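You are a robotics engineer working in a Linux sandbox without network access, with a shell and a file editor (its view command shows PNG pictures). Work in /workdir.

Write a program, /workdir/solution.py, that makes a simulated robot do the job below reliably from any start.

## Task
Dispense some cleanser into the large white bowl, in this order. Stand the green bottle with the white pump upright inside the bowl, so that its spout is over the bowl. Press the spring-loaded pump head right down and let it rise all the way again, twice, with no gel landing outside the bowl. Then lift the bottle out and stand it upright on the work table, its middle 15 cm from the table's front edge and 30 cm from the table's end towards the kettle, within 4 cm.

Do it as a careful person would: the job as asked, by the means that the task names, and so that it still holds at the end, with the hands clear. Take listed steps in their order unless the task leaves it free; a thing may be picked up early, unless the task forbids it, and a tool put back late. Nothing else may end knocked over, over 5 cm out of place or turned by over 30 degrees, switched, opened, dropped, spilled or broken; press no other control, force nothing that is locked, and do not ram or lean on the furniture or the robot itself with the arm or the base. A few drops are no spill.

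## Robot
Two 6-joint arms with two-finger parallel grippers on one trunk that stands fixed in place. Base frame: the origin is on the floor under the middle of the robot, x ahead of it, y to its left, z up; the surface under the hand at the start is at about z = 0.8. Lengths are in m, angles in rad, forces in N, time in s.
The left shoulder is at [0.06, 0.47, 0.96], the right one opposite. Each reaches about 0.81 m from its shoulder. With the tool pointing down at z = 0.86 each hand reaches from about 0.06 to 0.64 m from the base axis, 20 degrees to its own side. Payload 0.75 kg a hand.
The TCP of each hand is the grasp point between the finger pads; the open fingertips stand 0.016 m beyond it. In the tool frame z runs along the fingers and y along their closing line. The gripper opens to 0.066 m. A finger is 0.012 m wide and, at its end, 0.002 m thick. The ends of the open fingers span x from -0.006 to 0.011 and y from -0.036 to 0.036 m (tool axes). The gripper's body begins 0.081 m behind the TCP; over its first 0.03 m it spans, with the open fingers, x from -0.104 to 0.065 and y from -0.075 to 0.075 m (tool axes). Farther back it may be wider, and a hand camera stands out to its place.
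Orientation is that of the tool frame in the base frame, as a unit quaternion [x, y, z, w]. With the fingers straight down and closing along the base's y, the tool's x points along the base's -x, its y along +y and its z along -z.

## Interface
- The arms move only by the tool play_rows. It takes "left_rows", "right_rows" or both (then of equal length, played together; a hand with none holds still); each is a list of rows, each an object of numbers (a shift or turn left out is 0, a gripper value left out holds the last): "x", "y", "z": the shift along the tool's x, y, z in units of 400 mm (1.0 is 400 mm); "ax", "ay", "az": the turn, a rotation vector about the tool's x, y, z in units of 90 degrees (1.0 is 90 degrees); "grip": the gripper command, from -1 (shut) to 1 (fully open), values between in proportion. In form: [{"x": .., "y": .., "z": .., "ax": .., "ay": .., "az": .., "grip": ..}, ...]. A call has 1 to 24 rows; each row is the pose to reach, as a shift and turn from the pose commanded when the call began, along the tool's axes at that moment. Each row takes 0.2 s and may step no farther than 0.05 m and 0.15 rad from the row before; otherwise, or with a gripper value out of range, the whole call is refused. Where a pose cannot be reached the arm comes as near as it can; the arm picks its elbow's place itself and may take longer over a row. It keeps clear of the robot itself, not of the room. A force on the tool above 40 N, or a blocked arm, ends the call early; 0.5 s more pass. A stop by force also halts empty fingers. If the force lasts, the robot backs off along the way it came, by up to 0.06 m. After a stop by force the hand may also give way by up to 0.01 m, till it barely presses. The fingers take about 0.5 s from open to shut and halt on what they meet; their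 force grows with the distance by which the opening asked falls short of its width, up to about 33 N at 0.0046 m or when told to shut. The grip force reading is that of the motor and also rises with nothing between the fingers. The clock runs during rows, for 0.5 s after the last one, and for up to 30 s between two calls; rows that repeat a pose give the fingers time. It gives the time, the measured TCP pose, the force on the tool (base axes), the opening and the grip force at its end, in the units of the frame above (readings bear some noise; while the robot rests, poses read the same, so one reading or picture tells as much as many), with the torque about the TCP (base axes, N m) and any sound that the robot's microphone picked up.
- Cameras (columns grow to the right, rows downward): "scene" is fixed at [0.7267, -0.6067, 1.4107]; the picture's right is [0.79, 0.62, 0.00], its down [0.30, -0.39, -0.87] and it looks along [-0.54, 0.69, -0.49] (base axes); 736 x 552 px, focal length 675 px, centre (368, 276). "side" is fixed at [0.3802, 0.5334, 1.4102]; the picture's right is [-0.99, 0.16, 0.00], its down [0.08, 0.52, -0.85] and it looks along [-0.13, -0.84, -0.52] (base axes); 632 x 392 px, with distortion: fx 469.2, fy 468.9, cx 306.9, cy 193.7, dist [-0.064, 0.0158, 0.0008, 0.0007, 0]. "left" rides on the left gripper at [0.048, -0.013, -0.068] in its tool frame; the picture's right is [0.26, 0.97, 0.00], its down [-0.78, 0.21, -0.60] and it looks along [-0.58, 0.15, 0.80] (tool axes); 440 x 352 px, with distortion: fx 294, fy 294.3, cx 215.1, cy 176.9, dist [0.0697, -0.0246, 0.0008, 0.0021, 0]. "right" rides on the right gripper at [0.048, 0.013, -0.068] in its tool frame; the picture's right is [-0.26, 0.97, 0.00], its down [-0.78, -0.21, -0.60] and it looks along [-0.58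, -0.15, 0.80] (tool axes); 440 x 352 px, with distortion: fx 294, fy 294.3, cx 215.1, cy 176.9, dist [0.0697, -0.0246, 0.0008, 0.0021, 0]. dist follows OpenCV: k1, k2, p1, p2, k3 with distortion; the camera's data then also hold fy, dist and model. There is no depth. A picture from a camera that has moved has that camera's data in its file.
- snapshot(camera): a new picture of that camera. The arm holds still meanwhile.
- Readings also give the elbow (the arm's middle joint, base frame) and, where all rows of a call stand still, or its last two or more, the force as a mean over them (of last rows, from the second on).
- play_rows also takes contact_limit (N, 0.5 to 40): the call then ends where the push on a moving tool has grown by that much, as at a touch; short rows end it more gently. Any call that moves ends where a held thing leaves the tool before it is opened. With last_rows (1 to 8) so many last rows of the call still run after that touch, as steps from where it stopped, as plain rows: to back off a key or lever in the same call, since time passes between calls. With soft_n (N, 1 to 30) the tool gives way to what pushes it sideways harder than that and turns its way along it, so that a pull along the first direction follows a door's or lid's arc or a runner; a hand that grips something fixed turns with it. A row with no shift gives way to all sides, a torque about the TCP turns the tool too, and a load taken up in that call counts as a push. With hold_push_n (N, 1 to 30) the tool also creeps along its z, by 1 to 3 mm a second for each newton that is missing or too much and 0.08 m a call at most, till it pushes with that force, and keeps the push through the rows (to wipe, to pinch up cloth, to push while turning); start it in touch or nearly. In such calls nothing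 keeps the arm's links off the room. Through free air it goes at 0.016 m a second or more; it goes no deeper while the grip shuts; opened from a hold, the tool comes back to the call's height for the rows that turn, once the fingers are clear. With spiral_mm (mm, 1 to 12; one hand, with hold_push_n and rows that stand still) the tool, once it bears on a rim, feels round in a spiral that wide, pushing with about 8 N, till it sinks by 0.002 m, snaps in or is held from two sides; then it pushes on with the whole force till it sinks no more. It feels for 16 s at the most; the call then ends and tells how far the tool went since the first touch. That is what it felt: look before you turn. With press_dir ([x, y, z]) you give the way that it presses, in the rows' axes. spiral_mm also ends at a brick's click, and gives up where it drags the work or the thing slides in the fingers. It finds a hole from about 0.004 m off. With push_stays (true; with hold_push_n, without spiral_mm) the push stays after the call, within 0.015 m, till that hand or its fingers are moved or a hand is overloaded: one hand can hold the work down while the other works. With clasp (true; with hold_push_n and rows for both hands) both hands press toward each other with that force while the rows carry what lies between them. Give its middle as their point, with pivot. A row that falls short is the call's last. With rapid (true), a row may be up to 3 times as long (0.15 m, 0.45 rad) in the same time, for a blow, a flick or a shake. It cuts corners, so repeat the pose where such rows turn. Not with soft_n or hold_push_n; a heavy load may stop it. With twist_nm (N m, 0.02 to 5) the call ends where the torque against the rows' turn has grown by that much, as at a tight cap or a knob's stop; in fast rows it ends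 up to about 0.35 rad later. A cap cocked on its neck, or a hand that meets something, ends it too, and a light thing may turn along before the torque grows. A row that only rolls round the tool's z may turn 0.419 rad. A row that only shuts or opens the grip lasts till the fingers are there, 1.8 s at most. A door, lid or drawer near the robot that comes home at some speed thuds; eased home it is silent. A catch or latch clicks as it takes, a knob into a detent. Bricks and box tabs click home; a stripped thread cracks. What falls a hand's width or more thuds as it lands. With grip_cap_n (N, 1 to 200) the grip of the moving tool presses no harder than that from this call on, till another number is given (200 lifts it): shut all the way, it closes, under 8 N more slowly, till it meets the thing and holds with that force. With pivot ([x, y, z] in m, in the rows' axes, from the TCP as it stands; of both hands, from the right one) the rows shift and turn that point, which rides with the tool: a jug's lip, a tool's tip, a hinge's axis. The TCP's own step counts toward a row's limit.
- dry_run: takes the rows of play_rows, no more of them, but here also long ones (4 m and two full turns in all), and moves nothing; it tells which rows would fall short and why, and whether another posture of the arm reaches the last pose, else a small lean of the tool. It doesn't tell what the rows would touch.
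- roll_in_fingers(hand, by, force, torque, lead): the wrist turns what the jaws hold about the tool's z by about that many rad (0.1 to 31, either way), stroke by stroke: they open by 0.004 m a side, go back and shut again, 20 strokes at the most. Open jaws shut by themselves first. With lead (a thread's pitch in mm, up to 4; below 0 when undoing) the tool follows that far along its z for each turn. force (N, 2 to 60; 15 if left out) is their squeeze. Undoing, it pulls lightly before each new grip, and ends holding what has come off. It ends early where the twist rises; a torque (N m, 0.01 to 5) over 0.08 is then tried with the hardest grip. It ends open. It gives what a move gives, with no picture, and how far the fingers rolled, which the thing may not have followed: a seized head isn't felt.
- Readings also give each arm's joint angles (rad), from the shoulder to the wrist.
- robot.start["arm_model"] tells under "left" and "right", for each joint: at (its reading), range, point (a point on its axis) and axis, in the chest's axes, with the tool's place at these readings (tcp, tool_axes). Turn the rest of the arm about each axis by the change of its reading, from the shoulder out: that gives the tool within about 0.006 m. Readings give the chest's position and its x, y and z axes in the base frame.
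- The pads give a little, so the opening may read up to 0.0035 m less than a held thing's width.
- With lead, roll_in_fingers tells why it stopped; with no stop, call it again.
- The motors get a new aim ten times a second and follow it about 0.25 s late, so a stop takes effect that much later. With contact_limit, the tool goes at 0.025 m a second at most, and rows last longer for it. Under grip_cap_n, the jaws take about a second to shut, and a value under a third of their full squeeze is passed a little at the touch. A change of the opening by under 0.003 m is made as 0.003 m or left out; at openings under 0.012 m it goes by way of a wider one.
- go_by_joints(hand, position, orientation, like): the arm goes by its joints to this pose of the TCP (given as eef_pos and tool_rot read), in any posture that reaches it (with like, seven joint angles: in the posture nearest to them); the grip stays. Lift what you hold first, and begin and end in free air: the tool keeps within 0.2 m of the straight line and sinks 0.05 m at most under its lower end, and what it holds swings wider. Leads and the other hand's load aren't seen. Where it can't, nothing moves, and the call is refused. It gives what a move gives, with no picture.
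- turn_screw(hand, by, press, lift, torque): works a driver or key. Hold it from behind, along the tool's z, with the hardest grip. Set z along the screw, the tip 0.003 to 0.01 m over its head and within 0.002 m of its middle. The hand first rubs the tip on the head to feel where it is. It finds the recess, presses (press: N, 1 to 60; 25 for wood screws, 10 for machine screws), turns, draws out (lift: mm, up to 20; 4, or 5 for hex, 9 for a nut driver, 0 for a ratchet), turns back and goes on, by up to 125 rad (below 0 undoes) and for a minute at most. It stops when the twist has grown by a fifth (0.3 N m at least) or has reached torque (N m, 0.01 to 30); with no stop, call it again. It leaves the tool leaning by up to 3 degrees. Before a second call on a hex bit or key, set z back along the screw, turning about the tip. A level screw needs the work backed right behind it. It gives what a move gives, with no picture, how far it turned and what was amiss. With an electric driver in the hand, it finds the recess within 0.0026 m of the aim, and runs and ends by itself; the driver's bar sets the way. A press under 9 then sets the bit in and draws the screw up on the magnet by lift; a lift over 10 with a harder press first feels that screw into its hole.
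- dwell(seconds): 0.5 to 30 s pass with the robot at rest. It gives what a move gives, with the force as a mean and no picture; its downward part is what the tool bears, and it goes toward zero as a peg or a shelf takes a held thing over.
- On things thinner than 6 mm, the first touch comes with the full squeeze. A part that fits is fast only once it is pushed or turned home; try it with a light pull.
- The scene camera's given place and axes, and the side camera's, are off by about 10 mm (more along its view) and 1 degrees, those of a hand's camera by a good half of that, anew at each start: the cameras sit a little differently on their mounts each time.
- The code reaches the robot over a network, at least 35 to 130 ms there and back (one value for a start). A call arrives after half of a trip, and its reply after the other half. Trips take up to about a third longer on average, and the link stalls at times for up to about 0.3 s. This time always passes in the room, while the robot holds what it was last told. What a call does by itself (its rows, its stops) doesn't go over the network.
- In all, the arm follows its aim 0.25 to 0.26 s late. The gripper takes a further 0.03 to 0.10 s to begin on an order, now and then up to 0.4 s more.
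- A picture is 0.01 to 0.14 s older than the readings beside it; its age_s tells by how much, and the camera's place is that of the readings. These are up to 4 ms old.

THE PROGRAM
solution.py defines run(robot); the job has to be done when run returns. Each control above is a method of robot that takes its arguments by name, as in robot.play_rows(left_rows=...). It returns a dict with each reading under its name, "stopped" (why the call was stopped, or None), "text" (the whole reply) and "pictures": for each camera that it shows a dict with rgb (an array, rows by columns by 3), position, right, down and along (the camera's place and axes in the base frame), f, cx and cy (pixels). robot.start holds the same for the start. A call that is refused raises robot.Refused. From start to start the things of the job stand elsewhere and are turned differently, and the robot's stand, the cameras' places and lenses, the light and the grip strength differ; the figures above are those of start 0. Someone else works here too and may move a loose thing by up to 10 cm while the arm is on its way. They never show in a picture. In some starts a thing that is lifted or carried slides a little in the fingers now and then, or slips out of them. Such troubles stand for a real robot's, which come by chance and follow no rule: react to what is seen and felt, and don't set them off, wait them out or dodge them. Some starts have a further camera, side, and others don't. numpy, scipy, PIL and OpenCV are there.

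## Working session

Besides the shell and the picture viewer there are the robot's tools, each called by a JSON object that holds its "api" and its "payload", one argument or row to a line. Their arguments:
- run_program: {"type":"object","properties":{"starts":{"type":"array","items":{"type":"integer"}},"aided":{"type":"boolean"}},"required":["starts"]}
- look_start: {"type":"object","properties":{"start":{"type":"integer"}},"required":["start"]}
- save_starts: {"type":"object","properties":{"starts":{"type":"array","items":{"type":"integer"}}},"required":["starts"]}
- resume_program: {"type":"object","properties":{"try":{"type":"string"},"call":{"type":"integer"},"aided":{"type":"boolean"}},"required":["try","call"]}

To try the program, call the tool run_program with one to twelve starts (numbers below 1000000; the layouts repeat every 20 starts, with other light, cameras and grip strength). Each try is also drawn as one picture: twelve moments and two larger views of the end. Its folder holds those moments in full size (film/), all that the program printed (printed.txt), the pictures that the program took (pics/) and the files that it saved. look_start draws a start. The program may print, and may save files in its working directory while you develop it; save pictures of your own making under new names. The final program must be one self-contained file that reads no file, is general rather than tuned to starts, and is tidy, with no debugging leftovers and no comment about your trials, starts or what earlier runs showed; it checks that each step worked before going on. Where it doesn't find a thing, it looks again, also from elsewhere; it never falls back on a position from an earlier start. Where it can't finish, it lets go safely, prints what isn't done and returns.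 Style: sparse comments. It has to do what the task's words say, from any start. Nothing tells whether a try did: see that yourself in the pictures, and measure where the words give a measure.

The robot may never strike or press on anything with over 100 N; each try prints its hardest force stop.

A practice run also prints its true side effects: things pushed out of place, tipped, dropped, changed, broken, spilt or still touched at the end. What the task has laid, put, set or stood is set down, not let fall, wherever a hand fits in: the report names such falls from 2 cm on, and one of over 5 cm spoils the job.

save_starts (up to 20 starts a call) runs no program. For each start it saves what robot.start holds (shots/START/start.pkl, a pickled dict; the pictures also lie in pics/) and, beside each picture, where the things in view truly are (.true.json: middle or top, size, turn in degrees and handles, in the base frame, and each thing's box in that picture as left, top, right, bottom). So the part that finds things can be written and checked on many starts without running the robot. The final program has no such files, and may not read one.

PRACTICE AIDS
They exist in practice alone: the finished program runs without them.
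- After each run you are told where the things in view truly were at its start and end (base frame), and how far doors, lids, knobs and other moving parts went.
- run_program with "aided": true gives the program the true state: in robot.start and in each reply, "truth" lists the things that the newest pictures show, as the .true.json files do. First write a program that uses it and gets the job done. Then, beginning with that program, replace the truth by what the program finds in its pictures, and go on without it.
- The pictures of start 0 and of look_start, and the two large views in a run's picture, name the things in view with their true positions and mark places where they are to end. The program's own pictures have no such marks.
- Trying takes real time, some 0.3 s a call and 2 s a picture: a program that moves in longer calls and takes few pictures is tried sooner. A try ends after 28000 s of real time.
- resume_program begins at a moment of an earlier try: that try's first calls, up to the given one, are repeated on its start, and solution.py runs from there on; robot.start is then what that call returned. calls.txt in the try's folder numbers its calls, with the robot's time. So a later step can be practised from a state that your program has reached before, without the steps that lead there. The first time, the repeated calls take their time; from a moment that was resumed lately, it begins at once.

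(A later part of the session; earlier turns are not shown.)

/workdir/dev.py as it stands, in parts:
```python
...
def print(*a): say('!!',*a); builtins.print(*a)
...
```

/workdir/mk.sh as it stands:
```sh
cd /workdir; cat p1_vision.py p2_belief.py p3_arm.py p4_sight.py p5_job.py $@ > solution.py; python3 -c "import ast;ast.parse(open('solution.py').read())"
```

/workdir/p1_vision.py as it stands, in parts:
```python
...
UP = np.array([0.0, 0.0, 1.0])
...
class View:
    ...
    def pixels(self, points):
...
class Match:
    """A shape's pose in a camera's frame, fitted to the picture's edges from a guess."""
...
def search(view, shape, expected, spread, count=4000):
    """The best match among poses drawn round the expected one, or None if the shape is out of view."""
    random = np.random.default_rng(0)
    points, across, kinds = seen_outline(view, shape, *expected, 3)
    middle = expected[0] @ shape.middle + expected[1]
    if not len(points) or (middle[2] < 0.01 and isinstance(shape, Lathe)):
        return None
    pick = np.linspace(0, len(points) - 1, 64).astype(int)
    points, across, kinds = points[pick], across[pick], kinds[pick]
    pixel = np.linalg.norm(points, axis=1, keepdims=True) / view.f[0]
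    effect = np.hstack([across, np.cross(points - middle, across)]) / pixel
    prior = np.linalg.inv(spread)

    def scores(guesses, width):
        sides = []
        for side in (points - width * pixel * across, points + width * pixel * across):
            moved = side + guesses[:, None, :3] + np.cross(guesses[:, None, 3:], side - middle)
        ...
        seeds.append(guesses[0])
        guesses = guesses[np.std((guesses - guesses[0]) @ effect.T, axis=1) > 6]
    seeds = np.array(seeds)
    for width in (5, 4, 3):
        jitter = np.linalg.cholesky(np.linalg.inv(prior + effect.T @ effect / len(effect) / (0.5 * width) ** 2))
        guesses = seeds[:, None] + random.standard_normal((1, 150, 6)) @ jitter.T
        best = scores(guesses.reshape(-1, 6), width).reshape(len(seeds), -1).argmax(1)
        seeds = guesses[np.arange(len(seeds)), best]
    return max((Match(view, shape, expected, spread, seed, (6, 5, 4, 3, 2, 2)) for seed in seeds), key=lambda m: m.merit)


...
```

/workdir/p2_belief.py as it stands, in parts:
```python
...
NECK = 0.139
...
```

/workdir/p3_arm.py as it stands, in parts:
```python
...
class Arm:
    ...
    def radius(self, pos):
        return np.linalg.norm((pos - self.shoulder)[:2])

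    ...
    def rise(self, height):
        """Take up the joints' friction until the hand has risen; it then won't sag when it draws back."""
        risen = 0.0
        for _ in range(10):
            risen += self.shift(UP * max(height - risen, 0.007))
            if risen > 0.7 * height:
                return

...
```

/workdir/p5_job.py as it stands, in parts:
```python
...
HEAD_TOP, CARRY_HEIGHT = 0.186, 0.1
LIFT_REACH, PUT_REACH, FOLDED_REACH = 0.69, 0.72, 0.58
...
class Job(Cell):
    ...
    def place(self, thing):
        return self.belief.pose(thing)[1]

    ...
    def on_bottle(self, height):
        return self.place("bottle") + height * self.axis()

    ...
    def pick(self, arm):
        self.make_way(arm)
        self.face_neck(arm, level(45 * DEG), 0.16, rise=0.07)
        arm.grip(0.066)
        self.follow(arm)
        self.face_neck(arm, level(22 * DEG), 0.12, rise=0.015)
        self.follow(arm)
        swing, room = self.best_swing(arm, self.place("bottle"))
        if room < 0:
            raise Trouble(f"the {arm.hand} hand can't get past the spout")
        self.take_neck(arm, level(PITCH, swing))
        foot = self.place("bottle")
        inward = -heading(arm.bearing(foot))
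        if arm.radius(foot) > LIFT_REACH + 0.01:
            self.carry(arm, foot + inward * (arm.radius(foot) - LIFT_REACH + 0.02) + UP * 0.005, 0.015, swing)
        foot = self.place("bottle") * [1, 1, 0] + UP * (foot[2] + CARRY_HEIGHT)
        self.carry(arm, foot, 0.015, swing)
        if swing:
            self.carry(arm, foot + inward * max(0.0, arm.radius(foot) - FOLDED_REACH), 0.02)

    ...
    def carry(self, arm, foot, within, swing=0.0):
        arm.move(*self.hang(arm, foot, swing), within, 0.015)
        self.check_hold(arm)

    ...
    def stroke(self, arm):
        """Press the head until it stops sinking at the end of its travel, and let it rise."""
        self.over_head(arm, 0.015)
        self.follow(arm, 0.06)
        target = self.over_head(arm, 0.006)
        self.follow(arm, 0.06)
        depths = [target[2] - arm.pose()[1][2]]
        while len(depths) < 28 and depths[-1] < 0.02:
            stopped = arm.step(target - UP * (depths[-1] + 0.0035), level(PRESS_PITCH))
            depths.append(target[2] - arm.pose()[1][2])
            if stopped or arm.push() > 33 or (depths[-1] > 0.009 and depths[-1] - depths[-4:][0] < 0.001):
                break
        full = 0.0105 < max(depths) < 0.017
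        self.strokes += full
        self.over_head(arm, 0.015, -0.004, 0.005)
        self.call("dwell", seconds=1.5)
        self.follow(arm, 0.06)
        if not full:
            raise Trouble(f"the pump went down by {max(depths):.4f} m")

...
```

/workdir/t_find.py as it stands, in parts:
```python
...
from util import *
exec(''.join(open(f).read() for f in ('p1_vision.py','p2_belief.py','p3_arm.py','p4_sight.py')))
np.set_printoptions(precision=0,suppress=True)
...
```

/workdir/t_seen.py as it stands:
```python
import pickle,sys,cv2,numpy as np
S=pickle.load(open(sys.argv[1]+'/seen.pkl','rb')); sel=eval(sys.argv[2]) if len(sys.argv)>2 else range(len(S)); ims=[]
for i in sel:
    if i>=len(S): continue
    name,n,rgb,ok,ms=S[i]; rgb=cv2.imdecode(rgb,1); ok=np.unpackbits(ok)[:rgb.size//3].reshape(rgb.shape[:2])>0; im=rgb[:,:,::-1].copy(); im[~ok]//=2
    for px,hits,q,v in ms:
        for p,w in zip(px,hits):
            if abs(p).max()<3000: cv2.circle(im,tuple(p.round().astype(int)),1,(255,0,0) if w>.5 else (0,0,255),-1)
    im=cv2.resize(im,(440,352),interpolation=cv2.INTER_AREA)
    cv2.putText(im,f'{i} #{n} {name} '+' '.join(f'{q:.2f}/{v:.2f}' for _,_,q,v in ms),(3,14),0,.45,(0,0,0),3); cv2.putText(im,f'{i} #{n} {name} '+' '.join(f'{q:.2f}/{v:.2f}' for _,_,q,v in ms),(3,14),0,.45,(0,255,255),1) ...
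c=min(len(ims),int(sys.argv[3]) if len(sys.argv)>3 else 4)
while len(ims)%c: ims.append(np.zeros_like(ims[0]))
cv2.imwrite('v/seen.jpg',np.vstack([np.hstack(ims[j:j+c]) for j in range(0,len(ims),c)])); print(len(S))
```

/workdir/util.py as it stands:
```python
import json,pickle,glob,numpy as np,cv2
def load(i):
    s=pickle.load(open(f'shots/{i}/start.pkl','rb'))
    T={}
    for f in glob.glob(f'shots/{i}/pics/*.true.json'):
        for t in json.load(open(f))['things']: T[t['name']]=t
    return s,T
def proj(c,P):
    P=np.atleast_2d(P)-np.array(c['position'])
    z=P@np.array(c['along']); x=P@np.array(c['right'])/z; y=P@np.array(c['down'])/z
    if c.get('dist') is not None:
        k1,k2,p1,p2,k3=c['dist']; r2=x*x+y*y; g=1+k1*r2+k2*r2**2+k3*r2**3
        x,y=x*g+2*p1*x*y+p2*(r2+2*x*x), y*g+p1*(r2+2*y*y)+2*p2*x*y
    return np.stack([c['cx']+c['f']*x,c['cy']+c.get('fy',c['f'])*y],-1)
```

{"api": "run_program", "payload": {
  "starts": [2,4,18,19,26,34],
  "aided": true
}}

```text
start 2: the program ran to its end; ended at 218 s after 179 calls; force stops 0; side effects: none; picture: runs/022_start2/film.png
truly, at the start (base frame, m): cleanser bottle middle [0.432, 0.011, 0.871], turned -17.0 degrees; splash bowl middle [0.351, -0.15, 0.833], turned 89.0 degrees; cleanser pump middle [0.44, 0.008, 0.975], slid to -0.0 (shut 0.0, open 0.013); work table top [0.608, -0.269, 0.8], turned 180.0 degrees; timer dial middle [0.555, -0.165, 0.837], turned to 0.0 degrees (shut 0.0, open 180.0); wind-up timer middle [0.555, -0.165, 0.814], turned -90.0 degrees
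truly, at the end (base frame, m): cleanser bottle middle [0.38, 0.091, 0.871], turned -9.0 degrees; splash bowl middle [0.351, -0.15, 0.833], turned 89.0 degrees; cleanser pump middle [0.388, 0.09, 0.975], slid to -0.0 (shut 0.0, open 0.013); work table top [0.608, -0.269, 0.8], turned 180.0 degrees; timer dial middle [0.555, -0.165, 0.837], turned to 0.0 degrees (shut 0.0, open 180.0)
truly, parts that move: cleanser pump slides from 0 (shut) to 13 (open) mm: -0 at the start, -0 to 13 on the way, -0 at the end; timer dial turns from 0 (shut) to 180 (open) degrees: 0 at the start, 0 to 0 on the way, 0 at the end; work table mask drawer slides from 0 (shut) to 328 (open) mm: -0 at the start, -0 to -0 on the way, -0 at the end; work table brush drawer slides from 0 (shut) to 328 (open) mm: 0 at the start, 0 to 0 on the way, 0 at the end
Trouble: the bowl is not where it was
Done: pumped twice into the bowl, and the bottle stands at its place.

start 4: the program ran to its end; ended at 254 s after 196 calls; force stops 0; side effects: none; picture: runs/022_start4/film.png
truly, at the start (base frame, m): cleanser bottle middle [0.495, -0.02, 0.871], turned -35.0 degrees; splash bowl middle [0.393, -0.221, 0.833], turned 108.0 degrees; cleanser pump middle [0.502, -0.025, 0.975], slid to -0.0 (shut 0.0, open 0.013); work table top [0.658, -0.269, 0.8], turned 180.0 degrees; timer dial middle [0.605, -0.165, 0.837], turned to 0.0 degrees (shut 0.0, open 180.0); wind-up timer middle [0.605, -0.165, 0.814], turned -90.0 degrees
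truly, at the end (base frame, m): cleanser bottle middle [0.426, 0.091, 0.871], turned -26.0 degrees; splash bowl middle [0.393, -0.221, 0.833], turned 108.0 degrees; cleanser pump middle [0.434, 0.087, 0.975], slid to -0.0 (shut 0.0, open 0.013); work table top [0.658, -0.269, 0.8], turned 180.0 degrees
truly, parts that move: cleanser pump slides from 0 (shut) to 13 (open) mm: -0 at the start, -0 to 13 on the way, -0 at the end; timer dial turns from 0 (shut) to 180 (open) degrees: 0 at the start, 0 to 0 on the way, 0 at the end; work table brush drawer slides from 0 (shut) to 328 (open) mm: 0 at the start, 0 to 0 on the way, 0 at the end; work table mask drawer slides from 0 (shut) to 328 (open) mm: -0 at the start, -0 to -0 on the way, -0 at the end
Trouble: the bottle is not where it was
Trouble: the bowl is not where it was
Done: pumped twice into the bowl, and the bottle stands at its place.

start 18: the program ran to its end; ended at 234 s after 179 calls; force stops 0; side effects: none; picture: runs/022_start18/film.png
truly, at the start (base frame, m): cleanser bottle middle [0.485, 0.02, 0.871], turned -12.0 degrees; splash bowl middle [0.39, -0.285, 0.833], turned 158.0 degrees; cleanser pump middle [0.493, 0.018, 0.975], slid to -0.0 (shut 0.0, open 0.013); work table top [0.608, -0.269, 0.8], turned -180.0 degrees; timer dial middle [0.555, -0.165, 0.837], turned to 0.0 degrees (shut 0.0, open 180.0); wind-up timer middle [0.555, -0.165, 0.814], turned -90.0 degrees
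truly, at the end (base frame, m): cleanser bottle middle [0.375, 0.09, 0.871], turned 11.0 degrees; splash bowl middle [0.39, -0.285, 0.833], turned 158.0 degrees; cleanser pump middle [0.383, 0.092, 0.975], slid to -0.0 (shut 0.0, open 0.013); work table top [0.608, -0.269, 0.8], turned -180.0 degrees; timer dial middle [0.555, -0.165, 0.837], turned to 0.0 degrees (shut 0.0, open 180.0)
truly, parts that move: cleanser pump slides from 0 (shut) to 13 (open) mm: -0 at the start, -0 to 13 on the way, -0 at the end; timer dial turns from 0 (shut) to 180 (open) degrees: 0 at the start, 0 to 0 on the way, 0 at the end; work table brush drawer slides from 0 (shut) to 328 (open) mm: 0 at the start, 0 to 0 on the way, 0 at the end
Trouble: the bowl is not where it was
Done: pumped twice into the bowl, and the bottle stands at its place.

start 19: the program ran to its end; ended at 257 s after 198 calls; force stops 0; side effects: none; picture: runs/022_start19/film.png
truly, at the start (base frame, m): cleanser bottle middle [0.489, -0.02, 0.871], turned -39.0 degrees; splash bowl middle [0.434, -0.309, 0.833], turned -42.0 degrees; cleanser pump middle [0.496, -0.025, 0.975], slid to -0.0 (shut 0.0, open 0.013); work table top [0.658, -0.269, 0.8], turned -180.0 degrees; timer dial middle [0.605, -0.165, 0.837], turned to 0.0 degrees (shut 0.0, open 180.0); wind-up timer middle [0.605, -0.165, 0.814], turned -90.0 degrees
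truly, at the end (base frame, m): cleanser bottle middle [0.431, 0.094, 0.871], turned -28.0 degrees; splash bowl middle [0.434, -0.309, 0.833], turned -42.0 degrees; cleanser pump middle [0.439, 0.09, 0.975], slid to -0.0 (shut 0.0, open 0.013); work table top [0.658, -0.269, 0.8], turned -180.0 degrees
truly, parts that move: cleanser pump slides from 0 (shut) to 13 (open) mm: -0 at the start, -0 to 13 on the way, -0 at the end; timer dial turns from 0 (shut) to 180 (open) degrees: 0 at the start, 0 to 0 on the way, 0 at the end; work table brush drawer slides from 0 (shut) to 328 (open) mm: 0 at the start, 0 to 0 on the way, 0 at the end; work table mask drawer slides from 0 (shut) to 328 (open) mm: -0 at the start, -0 to -0 on the way, -0 at the end; work table make-up drawer slides from 0 (shut) to 328 (open) mm: 0 at the start, 0 to 0 on the way, 0 at the end
Trouble: the bottle is not where it was
Trouble: the bowl is not where it was
Done: pumped twice into the bowl, and the bottle stands at its place.

start 26: the program crashed; ended at 469 s after 340 calls; force stops 10, the hardest at 40 N; side effects: none; picture: runs/022_start26/film.png
truly, at the start (base frame, m): cleanser bottle middle [0.598, 0.061, 0.871], turned -27.0 degrees; splash bowl middle [0.446, -0.195, 0.833], turned 159.0 degrees; cleanser pump middle [0.606, 0.057, 0.975], slid to -0.0 (shut 0.0, open 0.013); work table top [0.708, -0.219, 0.8], turned -180.0 degrees
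truly, at the end (base frame, m): cleanser bottle middle [0.419, 0.0, 0.871], turned -36.0 degrees; splash bowl middle [0.446, -0.195, 0.833], turned 159.0 degrees; cleanser pump middle [0.426, -0.005, 0.975], slid to -0.0 (shut 0.0, open 0.013); work table top [0.708, -0.219, 0.8], turned -180.0 degrees; timer dial middle [0.655, -0.115, 0.837], turned to 0.0 degrees (shut 0.0, open 180.0); wind-up timer middle [0.655, -0.115, 0.814], turned -90.0 degrees
truly, parts that move: cleanser pump slides from 0 (shut) to 13 (open) mm: -0 at the start, -0 to 13 on the way, -0 at the end; work table brush drawer slides from 0 (shut) to 328 (open) mm: 0 at the start, 0 to 0 on the way, 0 at the end; timer dial turns from 0 (shut) to 180 (open) degrees: 0 at the start, 0 to 0 on the way, 0 at the end; work table mask drawer slides from 0 (shut) to 328 (open) mm: -0 at the start, -0 to -0 on the way, -0 at the end; mist pump slides from 0 (shut) to 6 (open) mm: -0 at the start, -0 to -0 on the way, -0 at the end
Trouble: the left hand was stopped
Trouble: the left hand was stopped
Trouble: the left hand was stopped
Trouble: the left hand was stopped
Trouble: the left hand was stopped
Trouble: the left hand was stopped
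Trouble: the left hand was stopped
Trouble: the left hand was stopped
Trouble: the left hand was stopped
Trouble: the left hand was stopped
Trouble: the bowl is not where it was
Trouble: the bottle is not where it was
Trouble: the left hand was stopped
Traceback (most recent call last):
  File "solution.py", line 1220, in run
    try: _run(robot)
         ~~~~^^^^^^^
  File "solution.py", line 1162, in run
    print("Not done:", "; ".join(job.left_to_do()))
                                 ~~~~~~~~~~~~~~^^
  File "solution.py", line 1125, in left_to_do
    steps = [f"{STROKES - self.strokes} of {STROKES} pump strokes into the bowl"] * (self.strokes < STROKES)
            ~~~~~~~~~~~~~~~~~~~~~~~~~~~~~~~~~~~~~~~~~~~~~~~~~~~~~~~~~~~~~~~~~~~~~~^~~~~~~~~~~~~~~~~~~~~~~~~~
TypeError: can't multiply sequence by non-int of type 'numpy.bool'

start 34: the program ran to its end; ended at 496 s after 369 calls; force stops 0; side effects: none; picture: runs/022_start34/film.png
truly, at the start (base frame, m): cleanser bottle middle [0.57, 0.037, 0.871], turned 73.0 degrees; splash bowl middle [0.506, -0.174, 0.833], turned -93.0 degrees; cleanser pump middle [0.573, 0.045, 0.975], slid to -0.0 (shut 0.0, open 0.013); work table top [0.708, -0.219, 0.8], turned -180.0 degrees
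truly, at the end (base frame, m): cleanser bottle middle [0.482, 0.14, 0.871], turned 63.0 degrees; splash bowl middle [0.506, -0.174, 0.833], turned -93.0 degrees; cleanser pump middle [0.486, 0.147, 0.975], slid to -0.0 (shut 0.0, open 0.013); work table top [0.708, -0.219, 0.8], turned -180.0 degrees
truly, parts that move: cleanser pump slides from 0 (shut) to 13 (open) mm: -0 at the start, -0 to 13 on the way, -0 at the end; work table brush drawer slides from 0 (shut) to 328 (open) mm: 0 at the start, 0 to 0 on the way, 0 at the end; timer dial turns from 0 (shut) to 180 (open) degrees: 0 at the start, 0 to 0 on the way, 0 at the end; work table mask drawer slides from 0 (shut) to 328 (open) mm: -0 at the start, -0 to -0 on the way, -0 at the end; mist pump slides from 0 (shut) to 6 (open) mm: -0 at the start, -0 to -0 on the way, -0 at the end
Trouble: the bottle is not where it was
Trouble: the bowl is not where it was
Done: pumped twice into the bowl, and the bottle stands at its place.
```

```bash
cd /workdir && python3 t_sum.py 022; grep -n '!!\|== \|FAR\|SHIFT' runs/022_start26/dev.txt | tr '\n' ' ' | sed 's/Trouble: the left hand//g; s/== //g' | cut -c1-1500; echo; grep -m1 -B22 -A22 'was stopped' runs/022_start26/dev.txt | cut -c1-200
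```

```text
2(L2) t218 picks2 strokes2 err[0. 1.] maxtilt4 peaks[13.0, 13.0] | the bowl is not where it was | DONE
4(L4) t254 picks3 strokes2 err[-4.  1.] maxtilt4 peaks[13.0, 13.0] | the bottle is not where it was ; the bowl is not where it was | DONE
18(L18) t234 picks2 strokes2 err[-5.  0.] maxtilt21 peaks[1.2, 13.0, 13.0] | the bowl is not where it was | DONE
19(L19) t256 picks3 strokes2 err[1. 4.] maxtilt3 peaks[13.0, 13.0] | the bottle is not where it was ; the bowl is not where it was | DONE
26(L6) t469 picks5 strokes3 err[ -61. -140.] maxtilt18 peaks[13.0, 13.0] | the left hand was stopped ; the left hand was stopped ; the left hand was stopped ; the left hand was stopped ; the left hand was stopped ; the left hand was stopped ; the left hand was stopped ; the left hand was stopped ; the left hand was stopped ; the left hand was stopped ; the bowl is not where it was ; the bottle is not where it was ; the left hand was stopped | NOT DONE
34(L14) t495 picks6 strokes2 err[2. 0.] maxtilt4 peaks[13.0, 13.0] | the bottle is not where it was ; the bowl is not where it was | DONE
1:survey 6:find_table 10:pick 17:take_neck 33:FAR 34:put 40:set_down 51:let_go 55:back_out 62:withdraw 64:pick 71:take_neck 90:put 92:!!  was stopped 93:recover 95:put 97:!!  was stopped 98:recover 100:put 102:!!  was stopped 103:recover 105:put 107:!!  was stopped 108:recover 110:put 112:!!  was stopped 113:recover 115:put 117:!!  was stopped 118:recover 120:put 122:!!  was stopped 123:recover 125:put 127:!!  was stopped 128:recover 130:put 132:!!  was stopped 133:recover 135:put 137:!!  was stopped 138:recover 140:put 147:set_down 157:let_go 161:back_out 168:withdraw 170:pick 177:take_neck 194:BOWL SHIFT 195:put_in_bowl 204:!! Trouble: the bowl is not where it was 205:recover 206:put_in_bowl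 221:set_down 232:let_go 236:back_out 242:withdraw 244:pump 252:stroke 258:!! Trouble: the bottle is not where it was 259:recover 260:withdraw 263:withdraw 266:survey 271:pump 280:stroke 306:stroke 336:pick 343:take_neck 358:put 363:set_down 375:let_go 379:back_out 385:withdraw 387:pick 395:take_neck 409:!!  was stopped 410:withdraw 413:withdraw 

     see [22] left bottle q0.85 v0.54 mis0 [625.5  28.1 802.2] [ 0.2 -0. ] spout 336
== take_neck
#66 100 l d32 [548.4  83.4 941.1] [14. -2. -2.] q [ 0.  -0.5] F [-12.  10.   5.] 0.0659  [0.617, 0.022, 0.871] 0 -0.0
     see [23] left bottle q0.85 v0.53 mis1 [625.5  28.2 802.4] [ 0.2 -0.1] spout 336
#68 102 l d0 [548.8  82.3 942.7] [13. -2. -2.] q [ 0.  -0.5] F [-9.  6.  5.] 0.048  [0.617, 0.022, 0.871] 0 -0.0
#69 103 l d43 [584.2  58.5 944. ] [13. -2. -0.] q [ 0.  -0.4] F [-16.  11.   2.] 0.048  [0.617, 0.022, 0.871] 0 -0.0
     see [24] left bottle q0.85 v0.50 mis0 [625.4  28.3 802.5] [ 0.2 -0.1] spout 336
#71 105 l d30 [609.6  41.6 946. ] [13. -1. -0.] q [-0.  -0.3] F [-19.  13.   2.] 0.048  [0.617, 0.022, 0.871] 0 -0.0
     see [25] left bottle q0.79 v0.48 mis0 [625.4  28.4 802.5] [ 0.2 -0.1] spout 333
#73 107 l d20 [627.2  31.1 945.3] [13. -1. -0.] q [ 0.  -0.2] F [-19.  15.   3.] 0.048  [0.617, 0.022, 0.871] 0 -0.0
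#74 108 l d3 [626.7  29.6 945.3] [13. -1. -0.] q [ 0.  -0.2] F [-19.  15.   3.] 0.048  [0.617, 0.022, 0.871] 0 -0.0
     see [26] left bottle q0.85 v0.47 mis0 [625.4  28.4 802.5] [ 0.2 -0.1] spout 336
#76 110 l d0 [626.4  28.8 945.4] [13. -1. -0.] q [ 0.  -0.2] F [-12.  10.   3.] 0.0294  [0.617, 0.023, 0.871] 0 -0.0
     see [27] left bottle q0.88 v0.39 mis0 [625.   28.9 802.6] [0.5 0.2] inhand [3.3 0.1 0.2] [ -0.  -12.5]
#78 113 l d48 [591.4  54.3 949.9] [12. -2. -0.] q [ 0.  -0.4] F [ 16. -12.   2.] 0.0294  [0.598, 0.037, 0.878] 18 -0.0
     MISS [28] left bottle q0.27 v0.39 mis-1 [590.8  52.4 807.2] [-0.   0.9] inhand [3.3 0.1 0.2] [ -0.  -12.5]
     see [28] left bottle q0.79 v0.40 mis17 [622.5  30.4 812.2] [-13.6  10.4] inhand [ 5.  -0.1 -1.2] [ -1.4 -28.1]
#80 117 l d105 [ 632.1   42.9 1036.6] [30.  2. -2.] q [0.  0.5] F [-27.  20. -10.] 0.0291  [0.62, 0.034, 0.962] 3 -0.0
#82 120 l d18 [ 625.6   28.8 1044.5] [30.  2. -2.] q [-0.   0.5] F [-28.  20. -12.] 0.0291  [0.616, 0.022, 0.97] 4 -0.0
     see [29] left bottle q0.74 v0.38 mis7 [625.6  28.5 901.5] [-1.2  0.8] inhand [ 4.9 -0.1 -1.2] [ -1.  -29.6]
== put
#84 123 l d211 [606.3  22.3 995.6] [34.  2. -2.] q [-0.   0.5] F [-20.  16. -10.] 0.0291 stopped in row 5 (left hand): the force on the tool passed its [0.593, 0.019, 0.921] 1 -0.0
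!! Trouble: the left hand was stopped
== recover
#85 124 l d59 [ 610.3   24.6 1045.4] [34.  3. -3.] q [-0.   0.7] F [-17.  12. -12.] 0.0291  [0.596, 0.022, 0.971] 1 -0.0
== put
#86 126 l d195 [ 601.5   23.  1019.4] [37.  3. -2.] q [-0.   0.7] F [-23.  19. -12.] 0.0291 stopped in row 4 (left hand): the force on the tool passed its [0.586, 0.022, 0.945] 3 -0.0
!! Trouble: the left hand was stopped
== recover
#87 127 l d34 [ 603.1   25.  1057.5] [36.  3. -3.] q [-0.   0.8] F [-27.  22. -13.] 0.0291  [0.587, 0.024, 0.983] 3 -0.0
== put
#88 129 l d188 [ 589.8   20.7 1014.5] [40.  3. -2.] q [-0.   0.7] F [-22.  19. -10.] 0.0291 stopped in row 5 (left hand): the force on the tool passed its [0.571, 0.022, 0.941] 6 -0.0
!! Trouble: the left hand was stopped
== recover
#89 130 l d38 [ 591.2   23.3 1056.3] [39.  4. -3.] q [-0.   0.8] F [-27.  23. -15.] 0.0291  [0.573, 0.024, 0.983] 6 -0.0
== put
#90 132 l d176 [ 578.1   17.9 1010.3] [42.  3. -2.] q [-0.   0.8] F [-21.  17. -11.] 0.0291 stopped in row 5 (left hand): the force on the tool passed its [0.558, 0.022, 0.937] 9 -0.0
!! Trouble: the left hand was stopped
== recover
#91 133 l d41 [ 580.2   20.3 1058.8] [42.  4. -3.] q [-0.   0.9] F [-28.  22. -16.] 0.0291  [0.559, 0.023, 0.985] 8 -0.0
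== put
#92 135 l d165 [ 568.7   17.2 1014.7] [45.  4. -3.] q [-0.   0.8] F [-22.  20. -12.] 0.0291 stopped in row 4 (left hand): the force on the tool passed its [0.546, 0.023, 0.942] 11 -0.0
!! Trouble: the left hand was stopped
== recover
#93 136 l d35 [ 569.5   19.9 1054.8] [45.  4. -3.] q [-0.  1.] F [-28.  23. -15.] 0.0291  [0.547, 0.025, 0.982] 10 -0.0
```

```bash
cd /workdir && cat > t_q.py <<'E'
import pickle,numpy as np,re,sys
np.set_printoptions(precision=2,suppress=True,linewidth=200)
d=sys.argv[1]; a,b=int(sys.argv[2]),int(sys.argv[3])
st,LOG=pickle.load(open(f'runs/{d}/log.pkl','rb')); on=False
for l in open(f'runs/{d}/dev.txt').read().split('\n'):
    m=re.match(r'#(\d+) \d+ (.)',l)
    if m:
        on=a<=int(m[1])<=b; e=LOG[int(m[1])-1]; h={'l':'left','r':'right'}[m[2]]
        if on: print(re.sub(r' +',' ',re.sub(r'stopped in (row \d+).*?\[',r'STOP \1 [',re.sub(r'q \[.*?\]','q'+str(np.array(e[h+'_joint angles'])[[1,3,5]]),l))))
    elif on: print(re.sub(r' +',' ',l)[:130])
E
python3 t_q.py 022_start26 76 88; sed -n 395,412p runs/022_start26/dev.txt | tail -7 | cut -c1-170; grep -E '^#' runs/022_start18/dev.txt | awk '$(NF-1)>8' | cut -c1-170; python3 - <<'E'
import pickle
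st,LOG=pickle.load(open('/workdir/runs/022_start26/log.pkl','rb')); print(LOG[83]['text'][:1200])
E
```

```text
#76 110 l d0 [626.4 28.8 945.4] [13. -1. -0.] q[ 0.8 1.25 -0.22] F [-12. 10. 3.] 0.0294 [0.617, 0.023, 0.871] 0 -0.0
 see [27] left bottle q0.88 v0.39 mis0 [625. 28.9 802.6] [0.5 0.2] inhand [3.3 0.1 0.2] [ -0. -12.5]
#78 113 l d48 [591.4 54.3 949.9] [12. -2. -0.] q[ 0.66 1.51 -0.36] F [ 16. -12. 2.] 0.0294 [0.598, 0.037, 0.878] 18 -0.0
 MISS [28] left bottle q0.27 v0.39 mis-1 [590.8 52.4 807.2] [-0. 0.9] inhand [3.3 0.1 0.2] [ -0. -12.5]
 see [28] left bottle q0.79 v0.40 mis17 [622.5 30.4 812.2] [-13.6 10.4] inhand [ 5. -0.1 -1.2] [ -1.4 -28.1]
#80 117 l d105 [ 632.1 42.9 1036.6] [30. 2. -2.] q[0.72 0.89 0.54] F [-27. 20. -10.] 0.0291 [0.62, 0.034, 0.962] 3 -0.0
#82 120 l d18 [ 625.6 28.8 1044.5] [30. 2. -2.] q[0.73 0.85 0.55] F [-28. 20. -12.] 0.0291 [0.616, 0.022, 0.97] 4 -0.0
 see [29] left bottle q0.74 v0.38 mis7 [625.6 28.5 901.5] [-1.2 0.8] inhand [ 4.9 -0.1 -1.2] [ -1. -29.6]
== put
#84 123 l d211 [606.3 22.3 995.6] [34. 2. -2.] q[0.72 0.98 0.5 ] F [-20. 16. -10.] 0.0291 STOP row 5 [0.593, 0.019, 0.921] 1 -0.0
!! Trouble: the left hand was stopped
== recover
#85 124 l d59 [ 610.3 24.6 1045.4] [34. 3. -3.] q[0.73 0.8 0.69] F [-17. 12. -12.] 0.0291 [0.596, 0.022, 0.971] 1 -0.0
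== put
#86 126 l d195 [ 601.5 23. 1019.4] [37. 3. -2.] q[0.72 0.87 0.66] F [-23. 19. -12.] 0.0291 STOP row 4 [0.586, 0.022, 0.945] 3 -0.0
!! Trouble: the left hand was stopped
== recover
#87 127 l d34 [ 603.1 25. 1057.5] [36. 3. -3.] q[0.72 0.74 0.78] F [-27. 22. -13.] 0.0291 [0.587, 0.024, 0.983] 3 -0.0
== put
#88 129 l d188 [ 589.8 20.7 1014.5] [40. 3. -2.] q[0.72 0.87 0.72] F [-22. 19. -10.] 0.0291 STOP row 5 [0.571, 0.022, 0.941] 6 -0.0
!! Trouble: the left hand was stopped
== recover
#333 457 l d0 [414.5   2.6 945.7] [13. -2. -0.] q [-0.  -0.5] F [-8.  7.  4.] 0.0304  [0.412, 0.0, 0.871] 0 -0.0
     see [93] left bottle q0.72 v0.39 mis1 [415.4   2.8 801.6] [ 0.1 -0.4] inhand [3.9 0.3 2.2] [ -1.2 -12.5]
#335 461 l d100 [ 419.4    6.  1019.6] [15. -1. -1.] q [ 0.  -0.3] F [ 1. -3.  1.] 0.0 stopped in row 8 (left hand): the held thing left the tool; th [0.419, 0.0, 0.871] 
!! Trouble: the left hand was stopped
== withdraw
#336 462 r d0 [ 240.5 -357.  1172.5] [99.  2.  1.] q [0. 2.] F [4. 2. 4.] 0.0563  [0.419, 0.0, 0.871] 0 -0.0
#337 464 r d0 [ 240.5 -357.1 1172.4] [99.  2.  0.] q [0. 2.] F [2. 2. 4.] 0.0659  [0.419, 0.0, 0.871] 0 -0.0
#30 48 r d100 [487.5  24.2 997.3] [17.  0.  0.] q [-0.  -0.1] F [  0.   0. -16.] 0.0266  [0.514, 0.005, 0.902] 18 -0.0
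#31 50 r d46 [ 487.2   23.2 1040.7] [13. -0.  1.] q [ 0.1 -0.1] F [  3.   3. -12.] 0.0266  [0.518, 0.009, 0.946] 21 -0.0
clock: 123.1
left_eef_pos: [0.6095, 0.0326, 0.9896]
left_tool_rot: [0.232, 0.86, -0.179, 0.417]
left_contact_force: [-20.2, 16.1, -10.1]
left_moment: [-0.17, -0.33, -0.02]
left_opening: 0.0291
left_grip_force: 20.9
left_joint angles: [0.674, 0.724, 0.0, 0.976, -0.007, 0.501, 0.148]
left_elbow: [0.2502, 0.3181, 1.145]
right_eef_pos: [0.2512, -0.3602, 1.1651]
right_tool_rot: [-0.161, 0.985, -0.017, -0.061]
right_contact_force: [1.6, 0.5, 0.0]
right_moment: [-0.01, 0.01, -0.01]
right_opening: 0.0659
right_grip_force: 0.1
right_joint angles: [0.511, -0.318, 0.0, 1.55, 0.01, 2.037, 0.19]
right_elbow: [0.028, -0.488, 1.264]
left joints allow a turn about the tool's z of: [3.142, -2.793]
chest position: [0.0, -0.0, 0.96]
chest axes: [[1.0, 0.0, -0.0001], [0.0, 1.0, 0.0], [0.0001, 0.0, 1.0]]
stops so far: 1, the hardest at 40 N
stopped in row 5 (left hand): the force on the tool passed its limit at 40 N (the readings are from after the stop); the commanded pose is now the measured one
```

```bash
cd /workdir && python3 t_q.py 022_start18 22 40; echo; sed -n '/FAR/,$p' runs/022_start34/dev.txt | sed -n '/== take_neck/,/== put/p' | sed -n '10,22p' | cut -c1-140
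```

```text
#22 39 r d20 [485. 25.4 942.6] [13. -0. 0.] q[ 0.61 1.62 -0.4 ] F [-12. -13. 3.] 0.048 [0.485, 0.02, 0.871] 0 -0.0
#23 40 r d2 [485.1 26.4 942.4] [13. 0. -0.] q[ 0.61 1.61 -0.39] F [-13. -14. 2.] 0.048 [0.485, 0.02, 0.871] 0 -0.0
#24 41 r d5 [489.8 23.8 944.1] [13. 0. 1.] q[ 0.61 1.61 -0.39] F [ -9. -10. 4.] 0.048 [0.485, 0.02, 0.871] 0 -0.0
#25 42 r d5 [487.7 25.6 945.7] [12. -0. 0.] q[ 0.61 1.61 -0.4 ] F [-1. 0. 4.] 0.048 [0.485, 0.02, 0.871] 0 -0.0
#26 43 r d5 [486.4 25.5 943.4] [13. -0. 0.] q[ 0.61 1.61 -0.4 ] F [3. 5. 5.] 0.048 [0.485, 0.02, 0.871] 0 -0.0
 see [12] right bottle q0.84 v0.49 mis0 [488. 25.8 800.6] [0. 0.] spout 348
#28 45 r d0 [486.1 25.3 943. ] [13. 0. -0.] q[ 0.62 1.61 -0.4 ] F [3. 4. 4.] 0.0291 [0.485, 0.02, 0.871] 0 -0.0
 see [13] right bottle q0.84 v0.42 mis1 [488.2 25.8 800.6] [0. 0.] inhand [ 3.3 -0.4 0.6] [ -0. -12.6]
#30 48 r d100 [487.5 24.2 997.3] [17. 0. 0.] q[ 0.5 1.54 -0.14] F [ 0. 0. -16.] 0.0266 [0.514, 0.005, 0.902] 18 -0.0
#31 50 r d46 [ 487.2 23.2 1040.7] [13. -0. 1.] q[ 0.45 1.53 -0.15] F [ 3. 3. -12.] 0.0266 [0.518, 0.009, 0.946] 21 -0.0
 MISS [14] right bottle q0.03 v0.41 mis-1 [487.8 23.7 899. ] [ 0.6 -0. ] inhand [ 3.3 -0.4 0.6] [ -0. -12.6]
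 MISS [14] right bottle q0.19 v0.38 mis-1 [487.8 23.7 899. ] [ 0.6 -0. ] inhand [ 3.3 -0.4 0.6] [ -0. -12.6]
 see [14] right bottle q0.92 v0.30 mis10 [542.2 11.2 879.1] [-18.3 2.7] inhand [ 29.5 -10.9 8.1] [ 15.9 -22. ]
BOWL SHIFT
== put_in_bowl
#33 57 r d369 [ 375.1 -325.8 1080.2] [19. -0. 13.] q[-0.62 2.51 0.05] F [16. 5. -2.] 0.0266 [0.378, -0.338, 0.979] 8 -0.0
#34 59 r d5 [ 376. -337.5 1079.1] [20. 1. 12.] q[-0.64 2.51 0.09] F [12. 8. -2.] 0.0266 [0.377, -0.349, 0.978] 7 -0.0
#36 62 r d12 [ 369.7 -329.9 1071.2] [22. 0. 12.] q[-0.64 2.51 0.12] F [ 2. 2. -8.] 0.0266 [0.368, -0.344, 0.97] 6 -0.0
 see [15] right bottle q0.86 v0.30 mis0 [ 377.2 -347.2 900.4] [-3.4 4.7] inhand [ 29.6 -11. 8.1] [ 16.1 -22.6]
#38 68 l d387 [ 254.8 -17.1 1099.7] [66. 4. 19.] q[0.32 1.06 1.34] F [-6. 17. -8.] 0.066 [0.367, -0.344, 0.971] 7 -0.0
 MISS [16] left bowl q0.47 v1.00 mis-1 [ 374. -348.9 800.6] 
 MISS [17] scene bowl q0.05 v1.00 mis-1 [ 374. -348.9 800.6] 
 FIND bowl 4 True [ 394.9 -276.6 800.7] [0. 0. 1.] spout 348 [..17]
!! Trouble: the bowl is not where it was
== recover
== put_in_bowl

#107 168 l d20 [626.7  32.4 945.8] [13. 14. -3.] q [ 1.1 -0.4] F [-16.  12.   6.] 0.0479  [0.626, 0.033, 0.871] 0 -0.0
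#108 169 l d2 [629.8  31.7 944.4] [13. 14. -3.] q [ 1.1 -0.4] F [-17.  12.   5.] 0.0479  [0.626, 0.033, 0.871] 0 -0.0
     see [33] left bottle q0.83 v0.47 mis1 [628.9  31.1 802. ] [ 0.  -0.2] spout 78
#110 171 l d0 [630.2  31.4 944.7] [14. 14. -3.] q [ 1.1 -0.4] F [-16.  12.   5.] 0.029  [0.627, 0.034, 0.871] 0 -0.0
     see [34] left bottle q0.86 v0.39 mis1 [627.6  31.8 801.8] [0.5 0.1] inhand [ 3.3 -0.3 -0.9] [  0.9 -12.6]
#112 174 l d48 [596.6  58.3 945. ] [13. 13. -2.] q [ 0.8 -0.5] F [ 18. -13.  -2.] 0.029  [0.594, 0.06, 0.871] 1 -0.0
     see [35] left bottle q0.85 v0.39 mis0 [595.7  58.2 802.1] [-0.2  0.4] inhand [ 3.3 -0.3 -0.9] [  0.9 -12.6]
#114 177 l d100 [ 596.6   62.3 1004.9] [17. 15. -2.] q [ 1.4 -0.3] F [  1.  -2. -12.] 0.029  [0.592, 0.068, 0.932] 3 -0.0
#115 178 l d39 [ 595.7   57.2 1042.9] [13. 14. -2.] q [ 1.4 -0.3] F [  1.  -2. -11.] 0.029  [0.594, 0.059, 0.97] 2 -0.0
     see [36] left bottle q0.80 v0.39 mis2 [595.7  57.5 900.1] [-0.6  0.3] inhand [ 3.6 -0.3 -1.1] [  1.  -13.5]
#117 181 l d94 [ 520.1  108.8 1056.7] [12. -0.  1.] q [ 0.  -0.2] F [ 16. -15.  -7.] 0.029  [0.519, 0.109, 0.984] 2 -0.0
     see [37] left bottle q0.87 v0.39 mis0 [521.7 107.5 913.8] [-1.1  1.1] inhand [ 3.5 -0.3 -1.2] [  0.9 -13.7]
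== put
```

```bash
cd /workdir && sed -n 232,259p runs/022_start26/dev.txt | cut -c1-140; python3 - <<'E'
s=open('p5_job.py').read()
s=s.replace('''            self.carry(arm, foot + inward * (arm.radius(foot) - LIFT_REACH + 0.02) + UP * 0.005, 0.015, swing)
        foot = self.place("bottle") * [1, 1, 0] + UP * (foot[2] + CARRY_HEIGHT)
''','''            arm.rise(0.005)
            self.carry(arm, foot + inward * (arm.radius(foot) - LIFT_REACH + 0.02) + UP * 0.02, 0.015, swing)
        foot = self.on_bottle(NECK) * [1, 1, 0] + UP * (foot[2] + CARRY_HEIGHT)
''')
s=s.replace("self.strokes += full","self.strokes += int(full)")
open('p5_job.py','w').write(s)
E
```

```text
== let_go
#179 251 r d0 [ 451.5 -191.1  951.6] [14. -1. -1.] q [-0.  -0.7] F [ 2. -1.  0.] 0.0362  [0.449, -0.193, 0.878] 0 -0.0
#180 252 r d0 [ 450.9 -190.2  951.3] [14. -0. -1.] q [-0.  -0.7] F [ 0. -0. -0.] 0.0563  [0.449, -0.193, 0.878] 0 -0.0
     see [55] right bottle q0.83 v0.44 mis0 [ 450.5 -193.   808.5] [-0.1  0.2] spout 300
== back_out
#182 254 r d7 [ 450.1 -191.3  948.3] [15. -0. -1.] q [-0.  -0.7] F [  3.   1. -10.] 0.0563  [0.449, -0.193, 0.878] 0 -0.0
#183 255 r d7 [ 449.  -191.8  953.2] [16. -1. -1.] q [-0.  -0.7] F [  0.  -2. -11.] 0.0563  [0.449, -0.193, 0.878] 0 -0.0
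#184 256 r d7 [ 448.9 -192.1  960.1] [16. -1. -1.] q [-0.  -0.7] F [ -2.  -1. -10.] 0.0563  [0.449, -0.193, 0.878] 0 -0.0
#185 258 r d85 [ 382.2 -237.1  967.1] [15. -1. -1.] q [ 0.  -0.7] F [10.  6. -5.] 0.0563  [0.449, -0.193, 0.878] 0 -0.0
     see [56] right bottle q0.83 v0.47 mis1 [ 450.7 -193.1  809.2] [-0.1  0.2] spout 306
== withdraw
#187 260 r d113 [ 369.1 -233.4 1078.3] [40.  0.  0.] q [-0.   0.5] F [-1.  1. -8.] 0.0563  [0.449, -0.193, 0.878] 0 -0.0
== pump
     see [57] left bowl q0.82 v1.00 mis0 [ 447.5 -193.4  801.9]  
     see [58] scene bowl q0.50 v0.90 mis0 [ 447.6 -193.4  801.9]  
     see [57] left bottle q0.73 v1.00 mis0 [ 450.5 -193.1  808.9] [-0.   0.2] spout 303
     see [58] scene bottle q0.83 v1.00 mis1 [ 449.7 -192.9  809. ] [0.1 0.2] spout 300
#191 265 r d36 [ 382.1 -238.4 1056.3] [54.  1. -1.] q [-0.   0.7] F [-10.  -5.  -7.] 0.0563  [0.449, -0.193, 0.878] 0 -0.0
     see [59] right bottle q0.88 v0.48 mis1 [ 449.8 -193.   808.8] [0.1 0.1] spout 303
#193 268 r d0 [ 382.6 -238.  1056.7] [54.  1. -1.] q [-0.   0.8] F [-7. -3. -4.] 0.0029  [0.449, -0.193, 0.878] 0 -0.0
== stroke
#194 269 r d83 [ 446.7 -197.4 1025.3] [55.  1. -1.] q [-0.   0.7] F [-10.  -7.  -3.] 0.0029  [0.449, -0.193, 0.878] 0 -0.0
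#195 270 r d3 [ 449.8 -195.6 1029.1] [55.  1. -1.] q [-0.   0.7] F [-11.  -9.  -5.] 0.0029  [0.449, -0.193, 0.878] 0 -0.0
#196 271 r d5 [ 447.8 -192.1 1028.6] [55.  2. -1.] q [0.  0.7] F [1. 0. 2.] 0.0029  [0.449, -0.193, 0.878] 0 -0.0
     MISS [60] right bottle q0.39 v0.13 mis-1 [ 449.8 -193.   808.8] [0.1 0.1] spout 303
     MISS [60] right bottle q0.39 v0.15 mis-1 [ 449.8 -193.   808.8] [0.1 0.1] spout 303
!! Trouble: the bottle is not where it was
== recover
```

```bash
cd /workdir && python3 t_seen.py runs/022_start26 "[59,60,66,67,68,69,70,71]" 4; for d in runs/02[12]_*; do echo -n "$d: "; sed -n '/== stroke/,/== pick/p' $d/dev.txt | grep -E 'see|MISS' | awk '{printf "%s/%s ", $5,$6}'; echo; done
```

```text
94
runs/021_start0: q0.65/v0.23 q0.75/v0.29 q0.73/v0.18 q0.73/v0.24 q0.81/v0.30 q0.77/v0.15 
runs/021_start13: q0.85/v0.32 q0.78/v0.37 q0.77/v0.24 q0.78/v0.30 q0.77/v0.35 q0.72/v0.23 
runs/021_start29: q0.82/v0.15 q0.73/v0.25 q0.84/v0.14 q0.89/v0.15 q0.75/v0.24 q0.69/v0.20 
runs/022_start18: q0.66/v0.23 q0.70/v0.29 q0.66/v0.18 q0.68/v0.18 q0.70/v0.29 q0.71/v0.14 
runs/022_start19: q0.81/v0.13 q0.70/v0.16 q0.84/v0.13 q0.82/v0.13 q0.70/v0.16 q0.94/v0.11 
runs/022_start2: q0.73/v0.15 q0.63/v0.23 q0.65/v0.15 q0.76/v0.15 q0.71/v0.23 q0.83/v0.13 
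runs/022_start26: q0.39/v0.13 q0.39/v0.15 q0.84/v1.00 q0.56/v0.89 q0.83/v1.00 q0.83/v1.00 q0.88/v0.47 q0.88/v0.13 q0.60/v0.14 q0.91/v0.10 q0.87/v0.13 q0.52/v0.17 q0.92/v0.11 
runs/022_start34: q0.81/v0.26 q0.76/v0.34 q0.67/v0.18 q0.75/v0.20 q0.73/v0.31 q0.75/v0.25 
runs/022_start4: q0.69/v0.19 q0.70/v0.29 q0.65/v0.16 q0.73/v0.18 q0.74/v0.30 q0.60/v0.23 
```

View /workdir/v/seen.jpg

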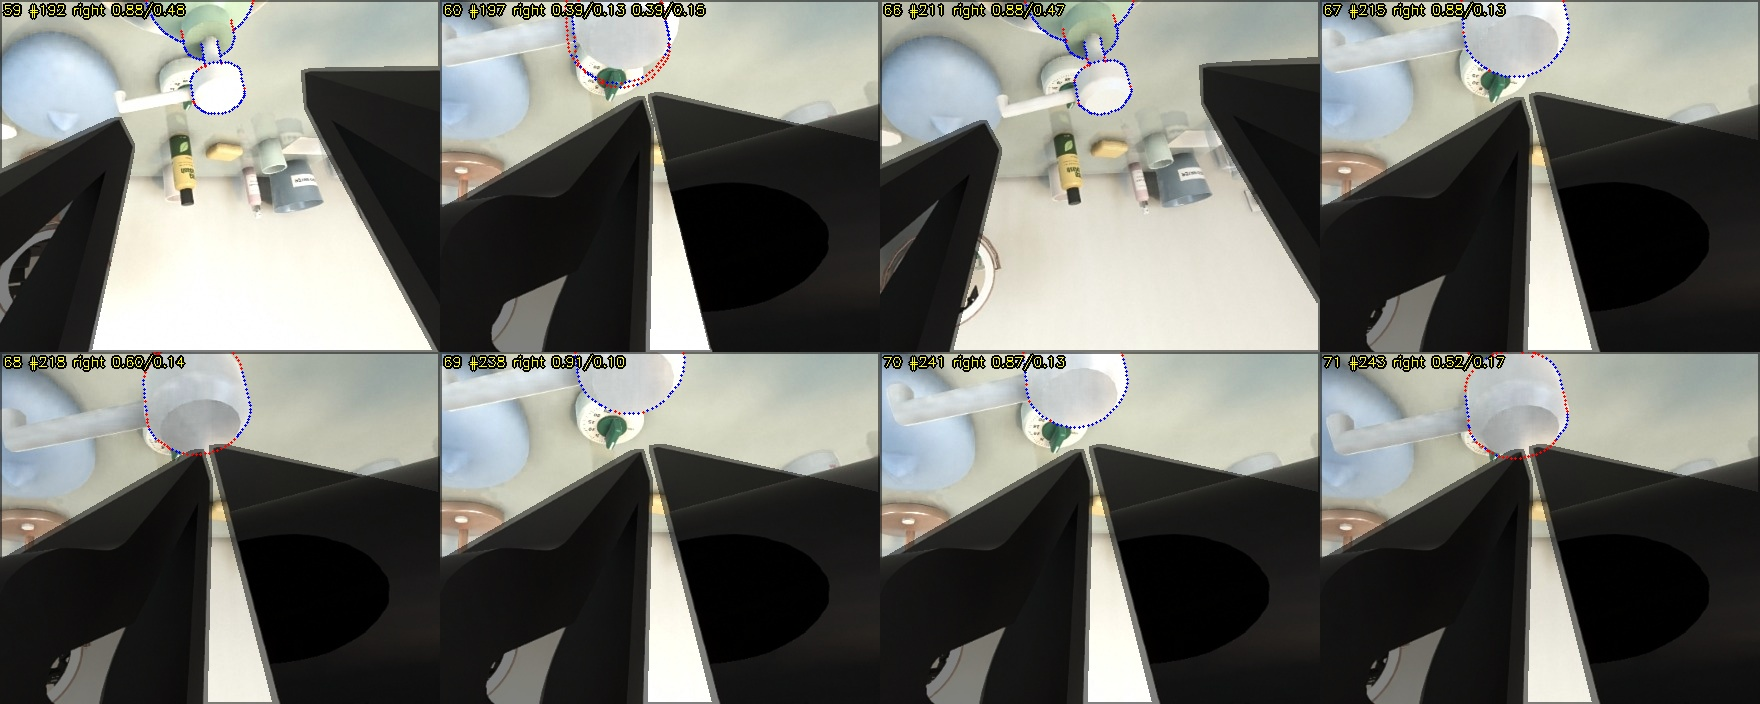

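```bash
cd /workdir && python3 - <<'E'
s=open('p1_vision.py').read()
s=s.replace('''    if not len(points) or (middle[2] < 0.01 and isinstance(shape, Lathe)):
        return None
    pick = np.linspace(0, len(points) - 1, 64).astype(int)
''','''    in_view = np.flatnonzero((abs(view.pixels(points) - view.centre) < view.centre + 60).all(1))
    if not len(in_view) or (middle[2] < 0.01 and isinstance(shape, Lathe)):
        return None
    pick = in_view[np.linspace(0, len(in_view) - 1, 64).astype(int)]
''')
s=s.replace('''    return max((Match(view, shape, expected, spread, seed, (6, 5, 4, 3, 2, 2)) for seed in seeds), key=lambda m: m.merit)
''','''    matches = [Match(view, shape, expected, spread, seed, (6, 5, 4, 3, 2, 2)) for seed in (*seeds, np.zeros(6))]
    return max(matches, key=lambda match: match.merit)
''')
open('p1_vision.py','w').write(s)
import re,glob,numpy as np
for f in sorted(glob.glob('runs/01[45]_*/dev.txt')+glob.glob('runs/02[12]_*/dev.txt')):
    out=[]
    for blk in open(f).read().split('== stroke')[1:]:
        blk=blk.split('==')[0]; L=blk.split('\n'); foot=[]; zs=[]; fs=[]
        for l in L:
            m=re.search(r'see .*mis\d+ \[(.*?)\]',l)
            if m: foot.append(float(m[1].split()[2]))
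            m=re.match(r'#\d+ \d+ . d\d+ \[(.*?)\].*F \[(.*?)\]',l)
            if m and len(foot)==2: zs.append(float(m[1].split()[2])); fs.append(float(m[2].split()[2]))
        if zs: out.append(f'{foot[1]+186+17.45-min(zs):.1f}/{max(fs):.0f}N')
    print(f[5:-8],*out,end=' | ')
E
cat t_find.py
```

```text
014_start21 14.6/24N 14.6/23N | 014_start25 15.2/20N 14.9/23N | 014_start26 | 014_start34 14.6/23N 14.6/25N | 014_start35 13.2/24N 13.3/27N | 015_start25 15.2/29N 15.5/23N | 015_start26 14.4/20N 14.0/24N | 015_start28 14.4/24N 14.6/22N | 015_start31 13.2/21N 14.0/24N | 015_start32 14.2/25N 14.5/26N | 015_start37 13.3/25N 13.4/21N | 021_start0 13.5/24N 13.5/27N | 021_start13 13.9/26N 13.8/26N | 021_start29 13.2/20N 13.1/25N | 022_start18 12.6/28N 12.9/29N | 022_start19 14.2/22N 14.2/28N | 022_start2 13.6/20N 13.8/25N | 022_start26 14.0/25N 14.3/21N | 022_start34 14.1/26N 14.0/25N | 022_start4 13.5/22N 13.8/26N | import sys,time
from util import *
exec(''.join(open(f).read() for f in ('p1_vision.py','p2_belief.py','p3_arm.py','p4_sight.py')))
np.set_printoptions(precision=0,suppress=True)
for i in eval(sys.argv[1]):
    s,T=load(i); b=Belief(s); S=Sight(b); t0=time.time()
    V=[View(n,p) for n,p in s['pictures'].items() if len(sys.argv)<3 or n in sys.argv[2]]
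    for v in V:
        if v.name in HANDS:
            b.fuse(v,'fingers',b.search(v,'fingers',finger_shape(b.postures[v.name].opening))); hide_fingers(v,*b.in_camera(v,'fingers'),b.postures[v.name].opening)
    o=[]
    for n,k in (('bowl','splash bowl'),('bottle','cleanser bottle')):
        ok=S.find(V,n); o.append((n,k,ok,0))
    tb=[(v.name,round(S.see(v,'table',.6,.3),2)) for v in V]
    t=T['work table'].get('top') or T['work table']['centre']; c=np.array([t[0]-.378,t[1]+.659])
    print(i,*[f"{n} {ok} {su:.2f} {(b.pose(n)[1][:2]-T[k]['centre'][:2])*1000}" for n,k,ok,su in o],'yaw %.0f'%np.degrees(wrap(S.spout()-np.radians(T['cleanser bottle']['yaw']))),'table',(b.pose('table')[1][:2]-c)*1000,*[f'{n}:{q}' for n,q in tb if q],'%.0fs'%(time.time()-t0),flush=True)
```

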